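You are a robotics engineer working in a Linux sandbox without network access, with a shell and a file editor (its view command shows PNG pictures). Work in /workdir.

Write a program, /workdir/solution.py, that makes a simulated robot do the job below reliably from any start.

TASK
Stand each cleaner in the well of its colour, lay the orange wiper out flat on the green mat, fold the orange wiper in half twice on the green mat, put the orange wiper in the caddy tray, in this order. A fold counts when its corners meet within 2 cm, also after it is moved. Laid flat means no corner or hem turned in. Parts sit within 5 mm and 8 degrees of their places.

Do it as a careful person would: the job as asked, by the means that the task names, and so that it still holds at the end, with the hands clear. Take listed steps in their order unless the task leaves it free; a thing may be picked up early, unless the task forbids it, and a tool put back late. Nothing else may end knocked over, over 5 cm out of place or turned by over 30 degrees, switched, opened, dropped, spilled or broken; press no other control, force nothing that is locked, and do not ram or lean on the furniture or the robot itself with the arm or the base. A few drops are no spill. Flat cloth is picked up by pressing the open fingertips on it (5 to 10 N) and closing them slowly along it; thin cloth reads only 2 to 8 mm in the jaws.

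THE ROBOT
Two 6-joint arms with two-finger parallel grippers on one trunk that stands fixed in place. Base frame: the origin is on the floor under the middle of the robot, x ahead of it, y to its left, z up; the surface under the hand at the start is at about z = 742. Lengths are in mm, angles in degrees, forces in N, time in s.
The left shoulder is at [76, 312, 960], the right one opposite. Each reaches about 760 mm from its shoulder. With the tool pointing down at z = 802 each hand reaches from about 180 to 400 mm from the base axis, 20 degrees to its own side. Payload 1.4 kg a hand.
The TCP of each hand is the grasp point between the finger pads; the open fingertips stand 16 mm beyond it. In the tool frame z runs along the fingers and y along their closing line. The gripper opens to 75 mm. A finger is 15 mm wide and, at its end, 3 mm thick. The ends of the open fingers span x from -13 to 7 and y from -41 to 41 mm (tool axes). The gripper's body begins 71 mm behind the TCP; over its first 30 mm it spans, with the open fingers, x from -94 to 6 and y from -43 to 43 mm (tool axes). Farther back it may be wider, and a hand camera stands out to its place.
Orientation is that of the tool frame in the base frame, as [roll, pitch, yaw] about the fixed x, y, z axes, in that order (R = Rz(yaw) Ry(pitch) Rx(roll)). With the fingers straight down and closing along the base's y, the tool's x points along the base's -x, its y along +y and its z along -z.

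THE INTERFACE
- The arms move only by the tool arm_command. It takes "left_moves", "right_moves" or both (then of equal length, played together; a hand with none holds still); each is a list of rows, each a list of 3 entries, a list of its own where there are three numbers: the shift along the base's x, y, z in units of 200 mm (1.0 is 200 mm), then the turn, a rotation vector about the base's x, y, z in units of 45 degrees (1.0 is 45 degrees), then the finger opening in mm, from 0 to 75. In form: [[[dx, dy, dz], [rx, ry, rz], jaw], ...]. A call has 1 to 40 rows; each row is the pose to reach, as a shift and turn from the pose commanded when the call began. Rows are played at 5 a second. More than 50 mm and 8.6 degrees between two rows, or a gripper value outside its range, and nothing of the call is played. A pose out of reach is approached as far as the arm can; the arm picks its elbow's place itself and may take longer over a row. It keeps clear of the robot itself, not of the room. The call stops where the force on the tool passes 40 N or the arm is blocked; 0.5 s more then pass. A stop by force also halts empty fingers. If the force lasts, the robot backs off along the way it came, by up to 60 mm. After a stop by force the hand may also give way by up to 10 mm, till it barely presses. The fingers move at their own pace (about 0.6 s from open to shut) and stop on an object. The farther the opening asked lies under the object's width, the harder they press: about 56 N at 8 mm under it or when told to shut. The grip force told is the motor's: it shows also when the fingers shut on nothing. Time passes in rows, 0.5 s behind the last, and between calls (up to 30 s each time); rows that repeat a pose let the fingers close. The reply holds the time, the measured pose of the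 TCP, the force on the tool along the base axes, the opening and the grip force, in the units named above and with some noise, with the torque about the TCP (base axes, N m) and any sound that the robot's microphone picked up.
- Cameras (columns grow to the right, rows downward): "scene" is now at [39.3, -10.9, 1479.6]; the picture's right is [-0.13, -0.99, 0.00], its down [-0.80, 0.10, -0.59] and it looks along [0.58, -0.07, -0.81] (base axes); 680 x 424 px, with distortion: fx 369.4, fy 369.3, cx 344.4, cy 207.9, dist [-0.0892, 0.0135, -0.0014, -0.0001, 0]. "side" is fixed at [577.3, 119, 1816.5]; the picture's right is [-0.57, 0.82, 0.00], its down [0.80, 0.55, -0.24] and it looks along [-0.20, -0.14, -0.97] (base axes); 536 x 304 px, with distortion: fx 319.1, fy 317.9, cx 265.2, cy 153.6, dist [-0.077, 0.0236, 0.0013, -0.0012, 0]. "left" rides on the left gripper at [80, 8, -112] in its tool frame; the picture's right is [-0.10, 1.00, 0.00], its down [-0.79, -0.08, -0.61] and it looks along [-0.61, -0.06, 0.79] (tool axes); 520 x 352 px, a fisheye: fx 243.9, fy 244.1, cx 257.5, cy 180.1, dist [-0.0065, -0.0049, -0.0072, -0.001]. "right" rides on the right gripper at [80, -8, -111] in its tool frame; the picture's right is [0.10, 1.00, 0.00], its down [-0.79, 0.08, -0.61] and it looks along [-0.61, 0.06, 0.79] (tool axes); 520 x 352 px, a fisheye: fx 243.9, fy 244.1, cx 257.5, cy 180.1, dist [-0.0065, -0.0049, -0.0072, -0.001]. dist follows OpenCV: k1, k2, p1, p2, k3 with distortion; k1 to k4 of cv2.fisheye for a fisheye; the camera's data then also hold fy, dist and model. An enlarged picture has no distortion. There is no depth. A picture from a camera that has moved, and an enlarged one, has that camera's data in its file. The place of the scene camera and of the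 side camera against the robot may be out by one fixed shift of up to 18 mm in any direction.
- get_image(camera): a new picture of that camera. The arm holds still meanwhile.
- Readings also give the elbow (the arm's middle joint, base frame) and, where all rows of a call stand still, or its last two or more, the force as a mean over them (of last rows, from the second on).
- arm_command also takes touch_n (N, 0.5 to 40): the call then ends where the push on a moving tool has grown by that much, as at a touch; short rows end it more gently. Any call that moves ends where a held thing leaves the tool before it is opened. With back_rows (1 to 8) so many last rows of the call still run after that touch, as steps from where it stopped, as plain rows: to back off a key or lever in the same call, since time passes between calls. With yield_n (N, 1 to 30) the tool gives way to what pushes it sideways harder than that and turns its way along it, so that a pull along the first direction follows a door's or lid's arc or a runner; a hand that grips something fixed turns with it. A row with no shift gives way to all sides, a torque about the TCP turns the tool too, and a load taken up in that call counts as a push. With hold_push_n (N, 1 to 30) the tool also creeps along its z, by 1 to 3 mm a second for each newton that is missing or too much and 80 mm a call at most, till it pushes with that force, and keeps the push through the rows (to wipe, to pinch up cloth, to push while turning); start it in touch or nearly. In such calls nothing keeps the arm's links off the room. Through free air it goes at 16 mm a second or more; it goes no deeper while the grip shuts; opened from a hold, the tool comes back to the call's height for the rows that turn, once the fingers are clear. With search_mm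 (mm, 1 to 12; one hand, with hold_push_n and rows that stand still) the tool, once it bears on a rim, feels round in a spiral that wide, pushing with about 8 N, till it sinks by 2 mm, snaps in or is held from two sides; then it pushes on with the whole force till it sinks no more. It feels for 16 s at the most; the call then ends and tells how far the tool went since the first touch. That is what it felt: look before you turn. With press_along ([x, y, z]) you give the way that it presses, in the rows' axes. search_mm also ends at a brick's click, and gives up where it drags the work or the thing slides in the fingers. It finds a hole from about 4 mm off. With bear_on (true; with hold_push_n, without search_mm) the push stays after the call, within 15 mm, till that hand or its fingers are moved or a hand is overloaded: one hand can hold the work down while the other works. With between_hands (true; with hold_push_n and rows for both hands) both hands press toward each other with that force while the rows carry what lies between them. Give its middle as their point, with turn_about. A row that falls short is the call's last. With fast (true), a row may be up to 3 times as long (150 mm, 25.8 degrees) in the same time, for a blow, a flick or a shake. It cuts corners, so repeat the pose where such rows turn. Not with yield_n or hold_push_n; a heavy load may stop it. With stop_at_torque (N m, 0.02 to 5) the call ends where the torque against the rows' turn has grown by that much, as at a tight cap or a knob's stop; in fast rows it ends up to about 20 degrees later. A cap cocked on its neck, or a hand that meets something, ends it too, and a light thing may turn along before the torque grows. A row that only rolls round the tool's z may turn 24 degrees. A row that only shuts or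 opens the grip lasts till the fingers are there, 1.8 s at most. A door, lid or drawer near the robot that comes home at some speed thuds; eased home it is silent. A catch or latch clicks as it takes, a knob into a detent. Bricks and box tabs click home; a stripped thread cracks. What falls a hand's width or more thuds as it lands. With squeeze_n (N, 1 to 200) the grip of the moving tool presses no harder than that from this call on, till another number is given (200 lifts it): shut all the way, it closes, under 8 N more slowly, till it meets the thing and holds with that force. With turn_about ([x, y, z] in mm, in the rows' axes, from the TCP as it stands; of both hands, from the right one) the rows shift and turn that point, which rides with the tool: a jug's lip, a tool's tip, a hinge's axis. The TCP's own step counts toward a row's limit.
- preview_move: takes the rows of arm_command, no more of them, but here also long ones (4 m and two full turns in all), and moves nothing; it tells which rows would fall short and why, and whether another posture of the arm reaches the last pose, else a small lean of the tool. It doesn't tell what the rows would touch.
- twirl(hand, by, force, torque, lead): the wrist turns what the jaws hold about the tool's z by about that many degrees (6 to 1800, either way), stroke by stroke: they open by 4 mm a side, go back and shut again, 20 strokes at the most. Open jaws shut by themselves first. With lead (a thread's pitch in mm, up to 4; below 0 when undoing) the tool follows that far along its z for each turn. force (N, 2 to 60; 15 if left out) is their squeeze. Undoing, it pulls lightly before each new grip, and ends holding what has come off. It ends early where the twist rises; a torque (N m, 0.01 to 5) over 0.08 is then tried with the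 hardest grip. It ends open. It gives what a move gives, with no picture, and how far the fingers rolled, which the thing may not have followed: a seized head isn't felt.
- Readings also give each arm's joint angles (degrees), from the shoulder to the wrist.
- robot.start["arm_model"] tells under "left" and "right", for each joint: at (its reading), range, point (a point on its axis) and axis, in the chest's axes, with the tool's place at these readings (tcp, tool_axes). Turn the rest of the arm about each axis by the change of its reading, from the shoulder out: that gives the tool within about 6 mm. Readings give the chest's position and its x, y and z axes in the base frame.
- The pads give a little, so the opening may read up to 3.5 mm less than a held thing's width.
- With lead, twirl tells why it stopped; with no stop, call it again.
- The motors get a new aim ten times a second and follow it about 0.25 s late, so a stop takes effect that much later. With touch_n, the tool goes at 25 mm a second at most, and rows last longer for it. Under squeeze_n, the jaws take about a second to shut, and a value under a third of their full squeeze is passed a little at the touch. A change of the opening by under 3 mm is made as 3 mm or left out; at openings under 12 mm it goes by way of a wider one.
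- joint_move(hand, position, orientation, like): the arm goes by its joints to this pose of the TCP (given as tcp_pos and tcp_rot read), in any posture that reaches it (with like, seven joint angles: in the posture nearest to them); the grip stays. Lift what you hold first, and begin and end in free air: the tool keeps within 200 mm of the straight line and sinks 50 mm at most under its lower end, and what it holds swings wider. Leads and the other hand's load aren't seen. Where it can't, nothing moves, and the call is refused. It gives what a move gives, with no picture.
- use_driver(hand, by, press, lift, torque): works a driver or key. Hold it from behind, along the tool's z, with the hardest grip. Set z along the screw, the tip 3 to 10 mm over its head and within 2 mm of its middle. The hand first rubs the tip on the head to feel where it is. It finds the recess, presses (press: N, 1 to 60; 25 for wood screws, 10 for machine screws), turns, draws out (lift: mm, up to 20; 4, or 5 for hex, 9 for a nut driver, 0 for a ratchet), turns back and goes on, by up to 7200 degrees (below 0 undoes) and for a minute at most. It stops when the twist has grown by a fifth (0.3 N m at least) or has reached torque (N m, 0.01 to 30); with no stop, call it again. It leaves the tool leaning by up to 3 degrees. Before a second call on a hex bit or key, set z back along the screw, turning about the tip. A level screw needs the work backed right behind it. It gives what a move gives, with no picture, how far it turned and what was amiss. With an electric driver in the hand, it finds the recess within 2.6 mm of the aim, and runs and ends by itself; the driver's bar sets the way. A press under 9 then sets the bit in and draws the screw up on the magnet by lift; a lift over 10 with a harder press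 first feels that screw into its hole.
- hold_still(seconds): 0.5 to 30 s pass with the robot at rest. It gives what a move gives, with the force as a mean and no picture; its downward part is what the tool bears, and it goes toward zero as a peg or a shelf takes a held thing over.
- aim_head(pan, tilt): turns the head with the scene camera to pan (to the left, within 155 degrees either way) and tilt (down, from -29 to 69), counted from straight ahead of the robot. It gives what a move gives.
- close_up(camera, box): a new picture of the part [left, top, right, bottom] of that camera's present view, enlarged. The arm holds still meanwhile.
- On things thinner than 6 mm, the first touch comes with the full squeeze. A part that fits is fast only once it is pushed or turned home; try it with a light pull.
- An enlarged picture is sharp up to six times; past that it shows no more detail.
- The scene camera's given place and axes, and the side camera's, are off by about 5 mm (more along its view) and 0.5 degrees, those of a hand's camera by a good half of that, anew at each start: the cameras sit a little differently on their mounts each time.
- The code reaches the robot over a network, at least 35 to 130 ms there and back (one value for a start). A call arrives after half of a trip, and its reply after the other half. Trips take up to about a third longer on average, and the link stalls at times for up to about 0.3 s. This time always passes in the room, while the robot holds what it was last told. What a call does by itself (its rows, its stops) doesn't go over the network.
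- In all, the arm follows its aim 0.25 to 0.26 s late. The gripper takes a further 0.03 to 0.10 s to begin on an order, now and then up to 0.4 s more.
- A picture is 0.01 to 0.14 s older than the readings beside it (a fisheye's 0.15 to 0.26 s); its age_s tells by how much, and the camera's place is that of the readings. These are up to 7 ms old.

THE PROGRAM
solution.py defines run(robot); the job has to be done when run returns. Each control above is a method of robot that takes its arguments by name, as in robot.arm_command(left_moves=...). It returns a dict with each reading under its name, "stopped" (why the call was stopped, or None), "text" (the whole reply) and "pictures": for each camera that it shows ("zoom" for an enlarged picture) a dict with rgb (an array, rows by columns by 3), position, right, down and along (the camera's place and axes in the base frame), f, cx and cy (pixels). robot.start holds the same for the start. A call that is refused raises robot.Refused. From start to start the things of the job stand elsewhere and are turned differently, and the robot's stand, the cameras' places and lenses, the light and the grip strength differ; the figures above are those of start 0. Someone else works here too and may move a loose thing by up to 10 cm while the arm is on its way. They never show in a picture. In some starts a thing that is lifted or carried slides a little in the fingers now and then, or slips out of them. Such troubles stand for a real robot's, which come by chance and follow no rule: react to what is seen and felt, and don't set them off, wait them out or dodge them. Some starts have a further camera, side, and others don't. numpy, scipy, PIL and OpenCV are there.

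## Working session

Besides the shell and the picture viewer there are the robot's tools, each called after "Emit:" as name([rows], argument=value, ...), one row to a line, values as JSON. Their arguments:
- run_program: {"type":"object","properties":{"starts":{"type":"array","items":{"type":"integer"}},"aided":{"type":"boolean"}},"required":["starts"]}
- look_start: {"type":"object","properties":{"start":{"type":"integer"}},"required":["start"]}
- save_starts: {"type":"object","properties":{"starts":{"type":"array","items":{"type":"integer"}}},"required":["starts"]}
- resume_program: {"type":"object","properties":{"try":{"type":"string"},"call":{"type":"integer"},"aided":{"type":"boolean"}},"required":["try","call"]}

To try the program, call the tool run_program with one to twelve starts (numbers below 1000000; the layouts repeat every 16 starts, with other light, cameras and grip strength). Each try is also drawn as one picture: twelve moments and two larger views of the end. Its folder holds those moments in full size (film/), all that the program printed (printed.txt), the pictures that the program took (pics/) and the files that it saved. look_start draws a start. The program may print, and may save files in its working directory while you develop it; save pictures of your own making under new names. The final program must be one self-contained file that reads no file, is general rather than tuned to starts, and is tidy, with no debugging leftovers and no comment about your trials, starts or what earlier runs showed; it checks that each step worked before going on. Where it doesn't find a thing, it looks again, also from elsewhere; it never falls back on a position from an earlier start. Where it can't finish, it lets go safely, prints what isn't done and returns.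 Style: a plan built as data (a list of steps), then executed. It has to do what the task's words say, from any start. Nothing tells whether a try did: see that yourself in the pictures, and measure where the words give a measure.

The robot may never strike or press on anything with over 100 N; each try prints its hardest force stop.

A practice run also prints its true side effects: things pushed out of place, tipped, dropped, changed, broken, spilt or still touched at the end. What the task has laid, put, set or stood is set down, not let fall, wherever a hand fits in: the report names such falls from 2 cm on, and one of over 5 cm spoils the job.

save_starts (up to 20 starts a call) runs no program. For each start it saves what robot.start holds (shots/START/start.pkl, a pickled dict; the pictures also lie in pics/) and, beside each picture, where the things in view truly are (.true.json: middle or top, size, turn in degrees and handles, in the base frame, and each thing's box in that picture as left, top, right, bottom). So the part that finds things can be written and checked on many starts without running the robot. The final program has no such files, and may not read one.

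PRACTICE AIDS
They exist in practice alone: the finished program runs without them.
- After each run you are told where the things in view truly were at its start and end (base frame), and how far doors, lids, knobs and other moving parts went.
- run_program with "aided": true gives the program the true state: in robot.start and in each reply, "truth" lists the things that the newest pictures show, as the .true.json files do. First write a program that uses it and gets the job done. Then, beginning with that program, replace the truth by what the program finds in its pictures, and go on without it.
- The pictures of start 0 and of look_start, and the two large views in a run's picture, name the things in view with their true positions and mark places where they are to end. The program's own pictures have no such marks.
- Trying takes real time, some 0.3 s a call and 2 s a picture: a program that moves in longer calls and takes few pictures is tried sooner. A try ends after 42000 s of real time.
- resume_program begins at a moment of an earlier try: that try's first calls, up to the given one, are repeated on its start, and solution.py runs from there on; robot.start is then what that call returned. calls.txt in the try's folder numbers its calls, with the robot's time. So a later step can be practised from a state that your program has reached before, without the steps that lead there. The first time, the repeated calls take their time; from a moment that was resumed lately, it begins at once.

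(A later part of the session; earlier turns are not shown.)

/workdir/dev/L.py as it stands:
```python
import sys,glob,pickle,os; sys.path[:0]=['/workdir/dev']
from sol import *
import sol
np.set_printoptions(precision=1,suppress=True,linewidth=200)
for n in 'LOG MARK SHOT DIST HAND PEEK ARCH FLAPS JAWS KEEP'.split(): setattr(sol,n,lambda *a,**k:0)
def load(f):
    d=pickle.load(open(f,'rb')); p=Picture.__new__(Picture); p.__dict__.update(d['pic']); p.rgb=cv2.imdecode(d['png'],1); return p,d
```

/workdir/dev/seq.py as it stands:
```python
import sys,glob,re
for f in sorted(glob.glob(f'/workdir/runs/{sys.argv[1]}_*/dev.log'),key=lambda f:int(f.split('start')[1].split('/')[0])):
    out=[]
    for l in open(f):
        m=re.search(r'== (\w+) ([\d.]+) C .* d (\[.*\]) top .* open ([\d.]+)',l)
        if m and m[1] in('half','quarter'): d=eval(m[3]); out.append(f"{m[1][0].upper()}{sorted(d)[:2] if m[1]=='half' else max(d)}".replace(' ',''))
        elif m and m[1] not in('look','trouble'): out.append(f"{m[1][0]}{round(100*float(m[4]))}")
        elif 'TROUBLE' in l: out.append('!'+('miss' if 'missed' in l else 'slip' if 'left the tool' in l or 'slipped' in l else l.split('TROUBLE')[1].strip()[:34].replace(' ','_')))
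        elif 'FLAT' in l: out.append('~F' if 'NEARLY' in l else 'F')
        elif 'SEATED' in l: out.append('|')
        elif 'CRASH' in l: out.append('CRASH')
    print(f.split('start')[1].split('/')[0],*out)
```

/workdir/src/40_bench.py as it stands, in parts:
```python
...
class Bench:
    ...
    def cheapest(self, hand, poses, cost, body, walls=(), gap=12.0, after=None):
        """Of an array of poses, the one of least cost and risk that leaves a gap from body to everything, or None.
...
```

```bash
cd /workdir/dev && python seq.py 055; grep -h "stop:\|CRASH" -A0 ../runs/055_*/dev.log | cut -c1-150 | grep -v "left the tool" | head -20; python top.py 055 "lay" 0.9 1.0 8 225
```

```text
48 d31 l39 l47 l62 l76 l76 l78 l90 l97 F H[21,21] l50
49 d30 !miss d25 d35 d35 l53 d31 d36 d40 d36 l40 l49 l49 d40 d43
50 d28 d43 l40 d36 d32 l38 d20 d30 l40 d32 l77 l92 l89 !a_move_ended_early:_the_left_hand_ l83
51 d39 l46 l82 l93 l92 l96 F H[4,21] l48 l48 l79 l91
52 d40 d38 l42 l44 l42 l43 l42 l67 l51 l84 l90
53 d39 l55 l68 l80 l74 l95 l93 l92 l92 l95 l91 l92
54 d51 d43 l77 l92 l65 l96 F H[17,18] l98 l90 l97 l97 F H[30,36] l51
56 d34 l46 l83 l100 F H[11,27] l57 l53 l40 l65 l89 l91 l89
57 d37 d40 l86 !miss !miss d32 l25 d33 l67 l96 F H[6,18] l48 l49 l51
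59 d37 l25 l34 l50 l96 l95 l97 l97 F H[2,18] l49 l42 l88
61 d49 d58 l82 !miss l95 l99 F H[1,14] l49 l52 l49 l96 l97 l79
62 d30 d43 l58 l95 l98 F H[5,20] l51 l52 l96 l98 l98 F !a_move_ended_early:_the_left_hand_ l52
--
--
--
--
--
--
--
--
--
--
--
--
--
--
37
```

View /workdir/v/m.png

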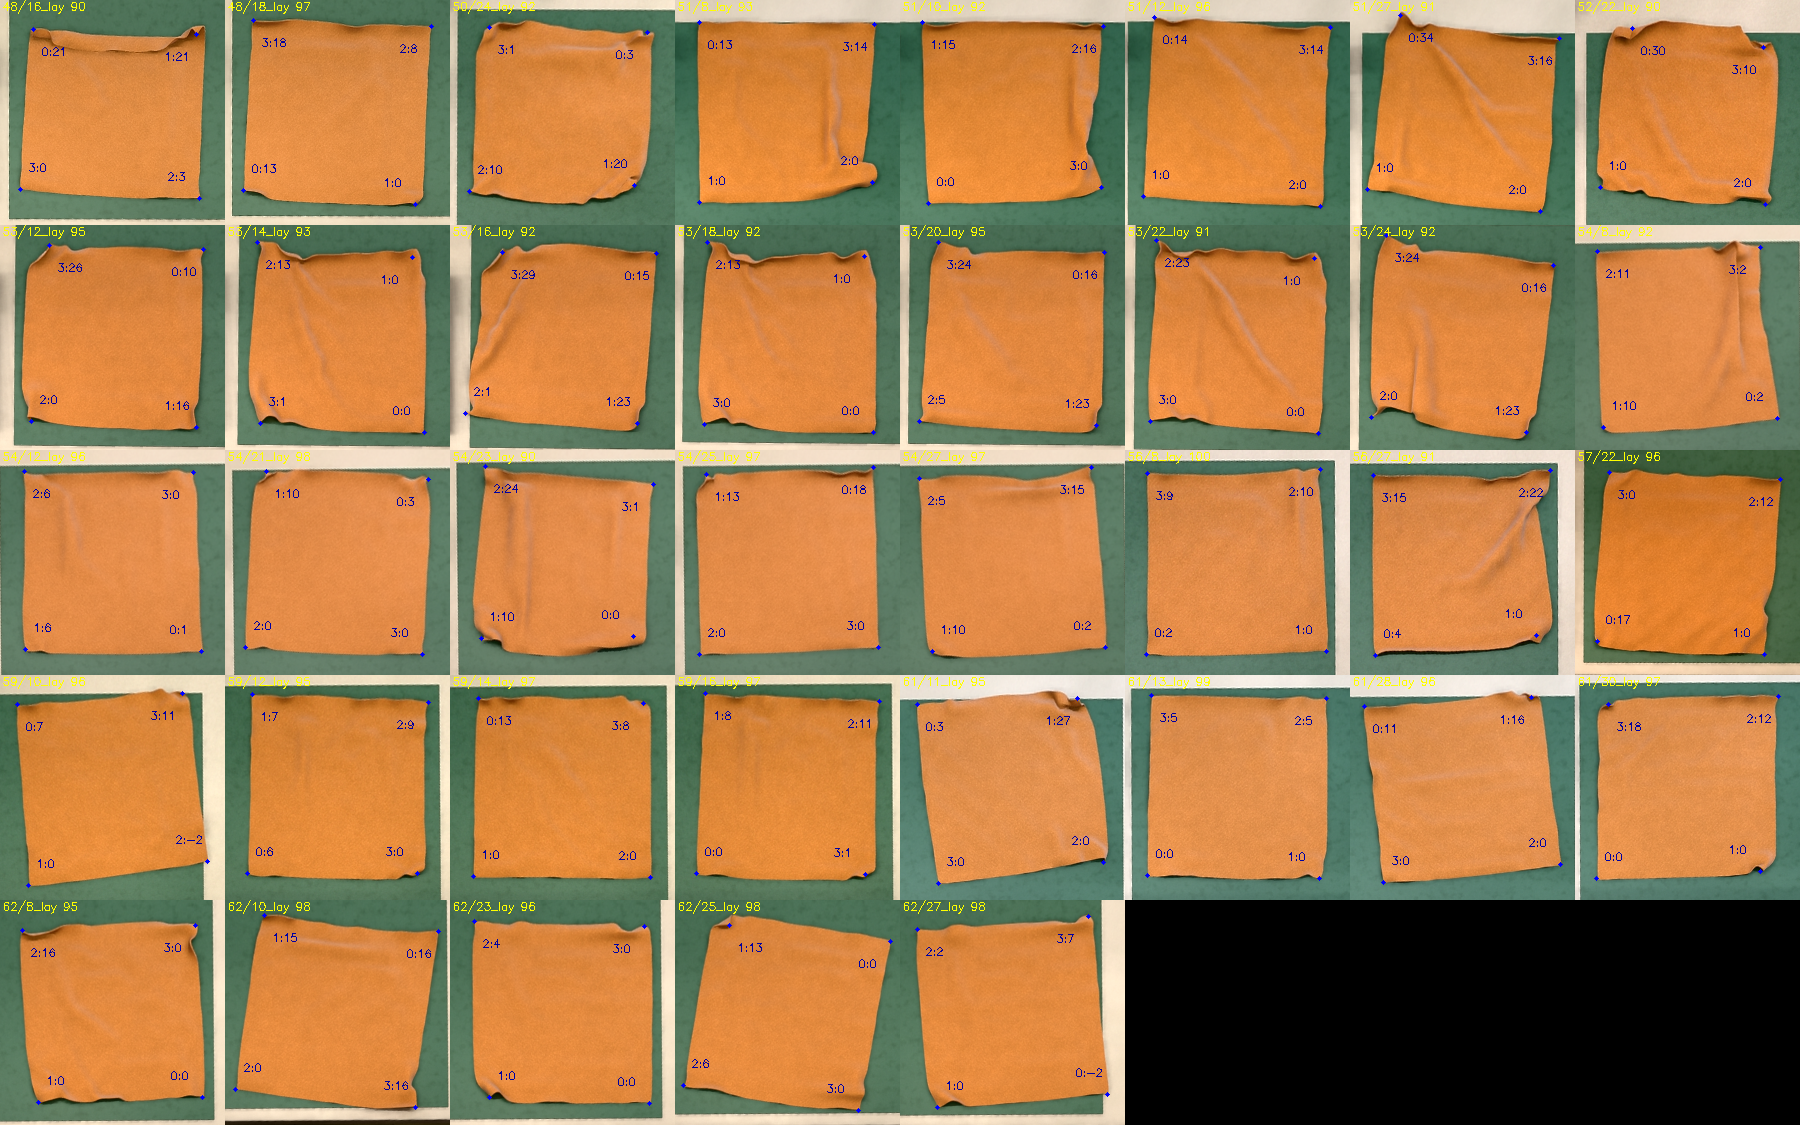

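```bash
cd /workdir
cd dev; python top.py 055 "half" 0 1.0 5 340; grep -h "== half\|stagger" ../runs/055_start*/dev.log | cut -c1-130; grep -h "a move ended" -A2 ../runs/055_start*/dev.log | cut -c1-170
```

```text
9
[216 t534] == half 0.459 C [[226, -120, 763], [488, -223, 748], [507, -233, 745], [234, -120, 743]] d [281, 21, 295, 21, 303, 274]
[216 t534] sides [141.2 294.6 128.9 300.4] stagger -0.7
[162 t379] == half 0.484 C [[224, -182, 743], [230, -161, 745], [501, -278, 745], [505, -279, 743]] d [21, 295, 4, 297, 293, 299] 
[162 t379] sides [142.  292.3 144.8 296.4] stagger -10.7
[149 t326] == half 0.495 C [[512, -232, 747], [232, -146, 754], [219, -142, 743], [497, -242, 743]] d [292, 17, 295, 18, 306, 282]
[149 t326] sides [145.2 290.6 148.4 307.7] stagger -7.5
[240 t541] == half 0.512 C [[517, -226, 748], [243, -146, 756], [216, -142, 743], [490, -250, 746]] d [285, 30, 294, 36, 312, 268]
[240 t541] sides [151.6 299.2 145.7 309.6] stagger -18.4
[118 t262] == half 0.497 C [[224, -145, 751], [510, -230, 746], [492, -251, 743], [217, -140, 743]] d [298, 27, 296, 11, 288, 306]
[118 t262] sides [145.5 294.2 146.8 304.1] stagger -12.1
[207 t448] == half 0.486 C [[232, -152, 762], [504, -236, 745], [510, -238, 743], [232, -158, 745]] d [285, 6, 289, 18, 291, 282] 
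[207 t448] sides [146.8 288.9 145.7 296.1] stagger -3.0
[202 t439] == half 0.495 C [[230, -125, 745], [228, -125, 743], [511, -215, 743], [499, -202, 747]] d [2, 296, 18, 279, 295, 281] 
[202 t439] sides [148.  290.9 146.1 301.3] stagger -4.7
[152 t315] == half 0.481 C [[228, -191, 744], [495, -276, 745], [508, -283, 743], [229, -190, 743]] d [280, 14, 294, 1, 294, 279] 
[152 t315] sides [148.  288.3 143.7 293.8] stagger -0.7
[130 t269] == half 0.498 C [[508, -236, 743], [230, -148, 743], [226, -147, 746], [509, -229, 762]] d [291, 5, 295, 20, 295, 291] 
[130 t269] sides [145.  296.1 149.7 294.9] stagger -3.4
[245 t545] TROUBLE a move ended early: the left hand fell short
[245 t545] trouble left tip [ 525.7 -136.2  760.6] az -66.6 lean 13.0 F [-2.3, -1.3, 4.0] w 24.2 0.2
[245 t545] trouble right tip [ 524.2 -364.1  753.3] az 82.4 lean 0.0 F [-2.7, -0.3, -0.8] w 23.8 0.1
--
[240 t522] TROUBLE a move ended early: the left hand fell short
[240 t522] trouble left tip [261.6 -75.2 772.8] az -12.1 lean -11.1 F [-1.8, 1.3, 1.8] w 2.3 40.1
[240 t522] trouble right tip [ 520.7 -156.1  767.9] az -29.8 lean 5.2 F [4.3, 1.9, -1.2] w 2.2 44.7
```

View /workdir/v/m.png

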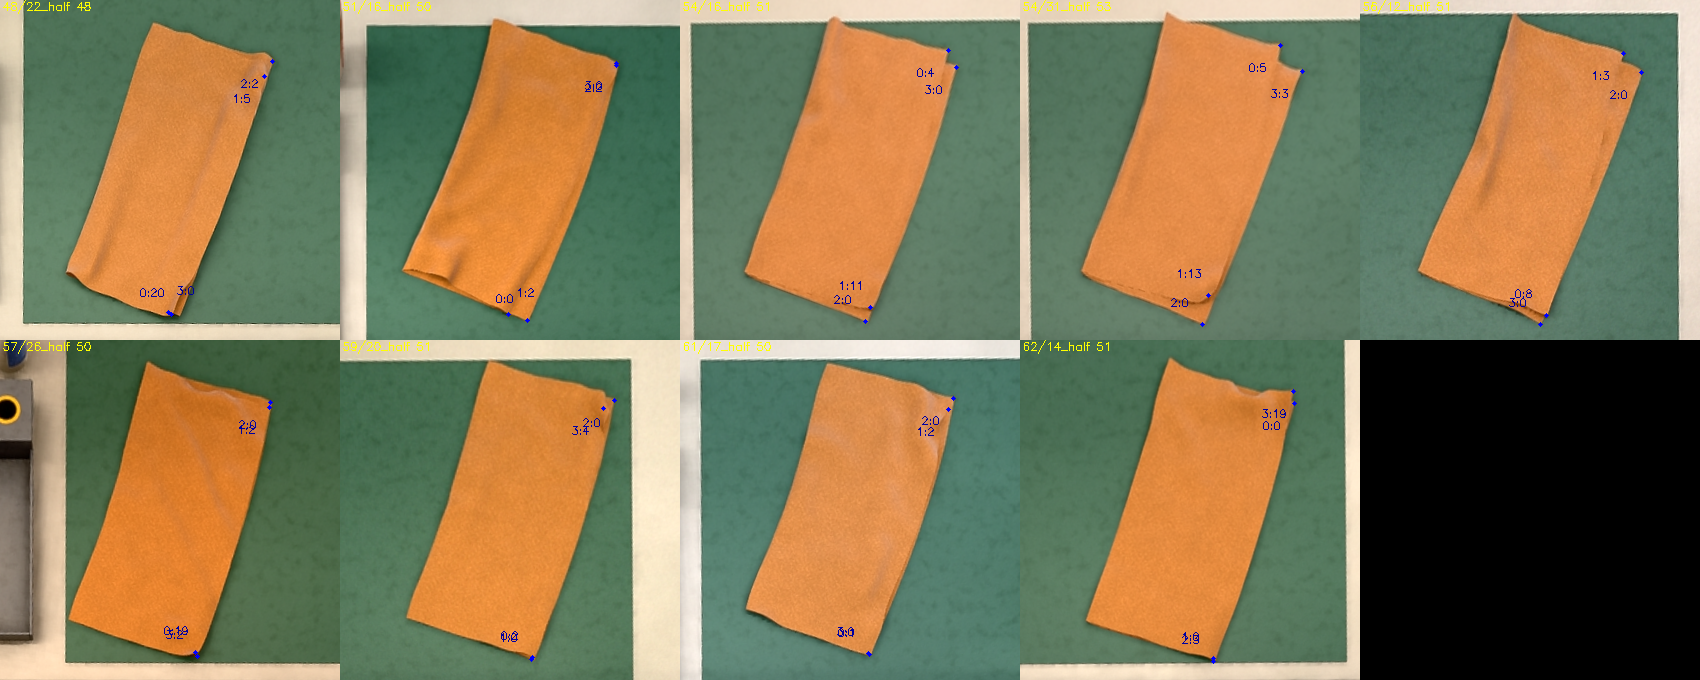

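```bash
cd /workdir; wc -l src/*.py dev/*.py
```

```text
   298 src/10_geometry.py
   194 src/20_rig.py
    76 src/30_vision.py
   181 src/40_bench.py
   417 src/50_cleaners.py
   212 src/60_cloth.py
   146 src/70_spread.py
   152 src/80_fold.py
     7 dev/L.py
    13 dev/arch.py
    48 dev/armfit.py
    18 dev/calfit.py
    50 dev/calfit2.py
    46 dev/calfit3.py
    21 dev/calfit4.py
    11 dev/capcheck.py
    16 dev/cc.py
     1 dev/cfg.py
    32 dev/common.py
     9 dev/crop.py
    15 dev/curl.py
    93 dev/devtools.py
    23 dev/dims.py
     4 dev/ed.py
    74 dev/expA.py
    23 dev/expB.py
    44 dev/expC.py
    36 dev/expD.py
    31 dev/expE.py
    72 dev/expF.py
   101 dev/expG.py
    17 dev/expH.py
    18 dev/expI.py
    52 dev/expJ.py
    65 dev/expK.py
   105 dev/expL.py
    27 dev/expM.py
    79 dev/expN.py
    17 dev/expO.py
    28 dev/expP.py
    59 dev/expQ.py
     6 dev/expR.py
    12 dev/expS.py
    14 dev/f1.py
    21 dev/fake.py
    11 dev/flatcheck.py
    24 dev/footcheck.py
    17 dev/footscan.py
    20 dev/g3.py
    19 dev/gm.py
    89 dev/lib0.py
    34 dev/matsize.py
    12 dev/pinches.py
    20 dev/plancheck.py
    44 dev/poseerr.py
    12 dev/prof.py
    25 dev/pushes.py
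    12 dev/seq.py
    41 dev/setup.py
  1676 dev/sol.py
     8 dev/st2.py
    29 dev/strip.py
    13 dev/surveycheck.py
    21 dev/top.py
    10 dev/trials.py
    15 dev/zz.py
  5136 total
```

```bash
cd /workdir; cat src/60_cloth.py
```

```text
# ---------------------------------------------------------------- the wiper

# How to set the open fingertips down to either side of a spot. The hand's azimuth may be off by about play, or by a
# whole period. With sweep 0 the fingers meet at the spot; with 1 or -1 the one to the left or right stays where it
# is, and the other, lowered by a roll of the hand, comes to it.
Hold = namedtuple("Hold", "spot azimuth play opening sweep lean period roll", defaults=(56, 0, 0, 180, 0))
Stance = namedtuple("Stance", "pose opening shift")


class Outline:
    """The wiper's outline on the table, anticlockwise, a point every 2 mm."""

    def __init__(self, points):
        points = ndimage.gaussian_filter1d(points, 1.0, axis=0, mode="wrap")
        if cv2.contourArea(np.float32(points), True) < 0:
            points = points[::-1]
        closed = np.vstack([points, points[:1]])
        walked = np.cumsum(vec(0, length(np.diff(closed, axis=0))))
        steps = np.arange(0, walked[-1], 2.0)
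        self.points = np.stack([np.interp(steps, walked, closed[:, k]) for k in (0, 1)], axis=-1)
        self.share = cv2.contourArea(np.float32(self.points)) / WIPER_SIZE ** 2
        self.middle = self.points.mean(axis=0)
        self.bend = self.turning(15)

    def __getitem__(self, k):
        return self.points[k % len(self.points)]

    def turning(self, span):
        """By how many degrees the outline turns at each of its points."""
        k = np.arange(len(self.points))
        return wrap(heading(self[k + span] - self[k]) - heading(self[k] - self[k - span]))

    def inward(self, k):
        return unit(leftward(unit(self[k + 18] - self[k]) - unit(self[k - 18] - self[k])))

    def depth(self, place):
        """How far inside the outline a place lies."""
        return cv2.pointPolygonTest(np.float32(self.points), place.tolist(), True)

    def corners(self):
        """The places where the outline comes to a point, each with how far it is from a clean right angle."""
        peaks = (self.bend == ndimage.maximum_filter1d(self.bend, 25, mode="wrap")) & (self.bend > 45)
        flaw = 0.6 * abs(self.bend - 90) + 0.7 * np.maximum(65 - self.turning(5), 0)
        return [(k, flaw[k]) for k in np.flatnonzero(peaks)]

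    def straight_from(self, k, way):
        """The far end of the nearly straight stretch that runs from point k one way, and its worth."""
        best = (-np.inf, k)
        for count in range(40, 175):
            end = (k + way * count) % len(self.points)
            chord = self[end] - self[k]
            bulge = abs((self[k + way * np.arange(count)] - self[k]) @ leftward(unit(chord))).max()
            if length(chord) > WIPER_SIZE + 12 or bulge > 36:
                break
            best = max(best, (length(chord) - 4 * bulge + 0.6 * min(self.bend[end], 90), end))
        return best[::-1]

    def quad(self, ahead):
        """Where the lines along its four sides meet, seen toward ahead: near right, far right, far left, near left."""
        yaw = ahead + wrap(cv2.minAreaRect(np.float32(self.points))[2] - ahead, 90)
        normals = toward(yaw + vec(180, 270, 0, 90))
        out = self.points @ normals.T
        nearest, lines = np.argmax(out - out.max(axis=0), axis=1), []
        for side, normal in enumerate(normals):
            points = self.points[nearest == side]
            along = points @ leftward(normal)
            points = points[abs(along - (along.max() + along.min()) / 2) < 0.42 * np.ptp(along) + 1]
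            way, point = cv2.fitLine(np.float32(points), cv2.DIST_L1, 0, 0.01, 0.01).reshape(2, 2)
            normal = leftward(way) if abs(way @ normal) < 0.5 else normal
            lines.append(vec(normal, -normal @ point))
        meets = np.cross(lines, np.roll(lines, -1, axis=0))
        return meets[:, :2] / meets[:, 2:]

    def ends(self, ahead):
        """Its points that stand out farthest toward the corners of its quad."""
        corners = self.quad(ahead)
        outward = unit(corners - np.roll(corners, 1, axis=0)) + unit(corners - np.roll(corners, -1, axis=0))
        return np.argmax(self.points @ outward.T, axis=0)

    def nearest(self, place):
        return self.points[np.argmin(length(self.points - place[..., None, :]), axis=-1)]


class Wiper:
    """Seeing, pinching and carrying the orange wiper."""

    def __init__(self, bench):
        self.bench, self.rig = bench, bench.rig

    def outline(self):
        area = at_height(self.bench.on_mat(vec(-215, -215, 260, 260), vec(-380, 260, -380, 260)), MAT_Z)
        picture = self.rig.look_at("scene", area)
        points = picture.places(outline(largest(mask_of(picture, "orange"))), MAT_Z + 3)
        if len(points) < 40:
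            raise Trouble("the wiper is not to be seen")
        SEEN(self, picture, Outline(points))  #dev
        return Outline(points)

    def stance(self, hand, hold, walls=()):
        """The way, nearest to the one wished for, to set both fingertips on the table; or None."""
        turns, tips = (grid.ravel() for grid in np.meshgrid(np.arange(-180, 180, 5.0), np.arange(-35, 36, 5.0)))
        off = wrap(turns, hold.period)
        staying = hold.sweep * toward(hold.azimuth + off + 90)
        rots = turn(at_height(-hold.roll * leftward(staying), 0)) @ tool(hold.azimuth + turns, hold.lean + tips)
        shifts = at_height(hold.opening / 2 * staying, 0)
        poses = tip_pose(at_height(hold.spot, MAT_Z + 2), rots)
        room = np.min([self.rig.arms[hand].room(shifted(poses, shift)) for shift in (0, shifts + 26 * UP, 26 * UP)], axis=0)
        cost = (abs(off) * 10 / hold.play + 1.5 * np.maximum(abs(off) - hold.play, 0) + 0.5 * abs(tips)
                + 0.1 * abs(wrap(hold.azimuth + turns) + 45 * SIDE[hand]) + 3 * np.maximum(min(14, 2 + hold.play) - room, 0))
        body = np.vstack([gripper_points(hold.opening) + [0, side * hold.opening / 4, 0] for side in {hold.sweep, -hold.sweep}])
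        halfway = self.bench.cheapest(hand, shifted(poses, shifts / 2), np.where(room > 4, cost, np.inf), body, walls)
        if halfway is None:
            return None
        shift = at_height(tip_of(halfway)[:2] - hold.spot, 0)
        return Stance(shifted(halfway, -shift), hold.opening, 2 * shift)

    def stances(self, holds):
        walls, found, limbs = walls_between({hand: hold.spot for hand, hold in holds.items()}), {}, []
        for hand in sorted(holds, key=lambda hand: -holds[hand].spot[0]):
            found[hand] = self.stance(hand, holds[hand], walls[hand] + limbs)
            if not found[hand]:
                raise Trouble("the wiper lies where the hands have no room")
            pose, _, shift = found[hand]
            limbs = [Link(start - lift, end - lift, radius) for lift in (0 * UP, shift + 30 * UP)
                     for start, end, radius in self.rig.arms[hand].limbs(shifted(pose, lift))]
        return found

    def hover(self, stances, height=13):
        """Bring the fingertips to rest just above their spots."""
        self.bench.travel({hand: shifted(stance.pose, (height + 13) * UP) for hand, stance in stances.items()},
                          {hand: stance.opening for hand, stance in stances.items()})
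        self.rig.settle({hand: shifted(stance.pose, height * UP) for hand, stance in stances.items()})

    def bear(self, tracks, force, jaws=None):
        """Play rows while the hands press on the table; tell whether a fold that gave way ended them early."""
        stopped = self.rig.play(tracks, jaws, hold_push_n=force, press_along=[0, 0, -1])
        if stopped and "left the tool" not in stopped:
            raise Trouble(f"a hand has met something: {stopped}")
        return bool(stopped)

    def press(self, hands, force, rows=8):
        self.bear({hand: [self.rig.reading(hand)] * rows for hand in hands}, force)

    def rub(self, shifts, force=2, opening=None):
        """Move the hands along the table while they press on it."""
        shares = np.linspace(0, 1, 3 + int(max(map(length, shifts.values())) / 7))[1:]
        self.bear({hand: [shifted(self.rig.reading(hand), vec(share * shift, 0)) for share in shares]
                   for hand, shift in shifts.items()}, force, opening and dict.fromkeys(shifts, shares * opening))

    def slide(self, goals, force=2):
        """Rub the fingertips to their goals; the soft arms stay behind at first."""
        for _ in range(3):
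            misses = {hand: goal - self.rig.tip(hand)[:2] for hand, goal in goals.items()}
            if max(map(length, misses.values())) > 3:
                self.rub({hand: miss + 2 * unit(miss) for hand, miss in misses.items()}, force)

    def raise_hands(self, hands, height=30):
        self.rig.try_move({hand: shifted(self.rig.pose(hand), height * UP) for hand in hands}, step=15)

    def pinch(self, stances, height=13):
        self.hover(stances, height)
        return self.nip(stances)

    def nip(self, stances):
        """Press the open fingertips on the cloth, shut them and lift a little; tell whether all have cloth."""
        rig = self.rig
        self.press(stances, 8, 7)
        for hand in stances: HAND(hand, f'down {tip_of(stances[hand].pose)}')  #dev
        for _ in range(4):
            jaws = {hand: vec(np.linspace(max(rig.width(hand), 7), 7, 7), 0, 0, 0) for hand in stances}
            tracks = {hand: [shifted(rig.reading(hand), stance.shift * (jaws[hand][0] - jaw) / stance.opening)
                             for jaw in jaws[hand]] for hand, stance in stances.items()}
            if not self.bear(tracks, 8, jaws):
                break
        for hand in stances: HAND(hand, 'shut')  #dev
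        self.raise_hands(stances)
        LOG('NIP', [rig.width(hand) for hand in stances])  #dev
        return self.holds(stances)

    def holds(self, hands=HANDS):
        return all(self.rig.jaw[hand] == 0 and self.rig.width(hand) > 0.5 for hand in hands)

    def lead(self, legs, step=30):
        """Lead the hands along; each leg tells for each of them where its fingertips are to be and its wished turn."""
        rig = self.rig
        routes = {hand: [rig.pose(hand)] for hand in legs[0]}
        for start, end in zip([{hand: Pose(rig.tip(hand), rig.pose(hand).rot) for hand in routes}] + legs, legs):
            count = 1 + int(max(max(length(end[hand].pos - start[hand].pos) / 70,
                                    length(turn_between(start[hand].rot, end[hand].rot)) / 20) for hand in routes))
            for share in np.arange(1, count + 1) / count:
                wishes = {hand: between(start[hand], end[hand], share) for hand in routes}
                walls, limbs = walls_between({hand: wish.pos for hand, wish in wishes.items()}), []
                for hand in sorted(routes, key=lambda hand: -wishes[hand].pos[0]):
                    routes[hand].append(self.bench.aloft(hand, *wishes[hand], walls=walls[hand] + limbs,
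                                                         opening=rig.jaw[hand] + 4, after=routes[hand][-1]))
                    limbs = rig.arms[hand].limbs(routes[hand][-1])
        rig.move({hand: route[1:] for hand, route in routes.items()}, step)

    def let_go(self, hands=HANDS):
        """Bring what the hands hold down to the mat, open them and draw them aside."""
        rig, bench = self.rig, self.bench
        laden = [hand for hand in hands if self.holds([hand])]
        if laden:
            middle = np.mean([rig.tip(hand) for hand in laden], axis=0)
            shift = (np.clip(middle[:2], bench.mat - 70, bench.mat + 70) - middle[:2]) * (middle[2] > MAT_Z + 60)
            with contextlib.suppress(Trouble):
                self.lead([{hand: Pose(at_height(rig.tip(hand)[:2] + shift, z), rig.pose(hand).rot) for hand in laden}
                           for z in (middle[2], MAT_Z + 20)])
        rig.stand({hand: [max(rig.jaw[hand], opening) for opening in (20, 40)] for hand in hands})
        bench.park(*sorted(hands, key=lambda hand: rig.tip(hand)[0]))
```

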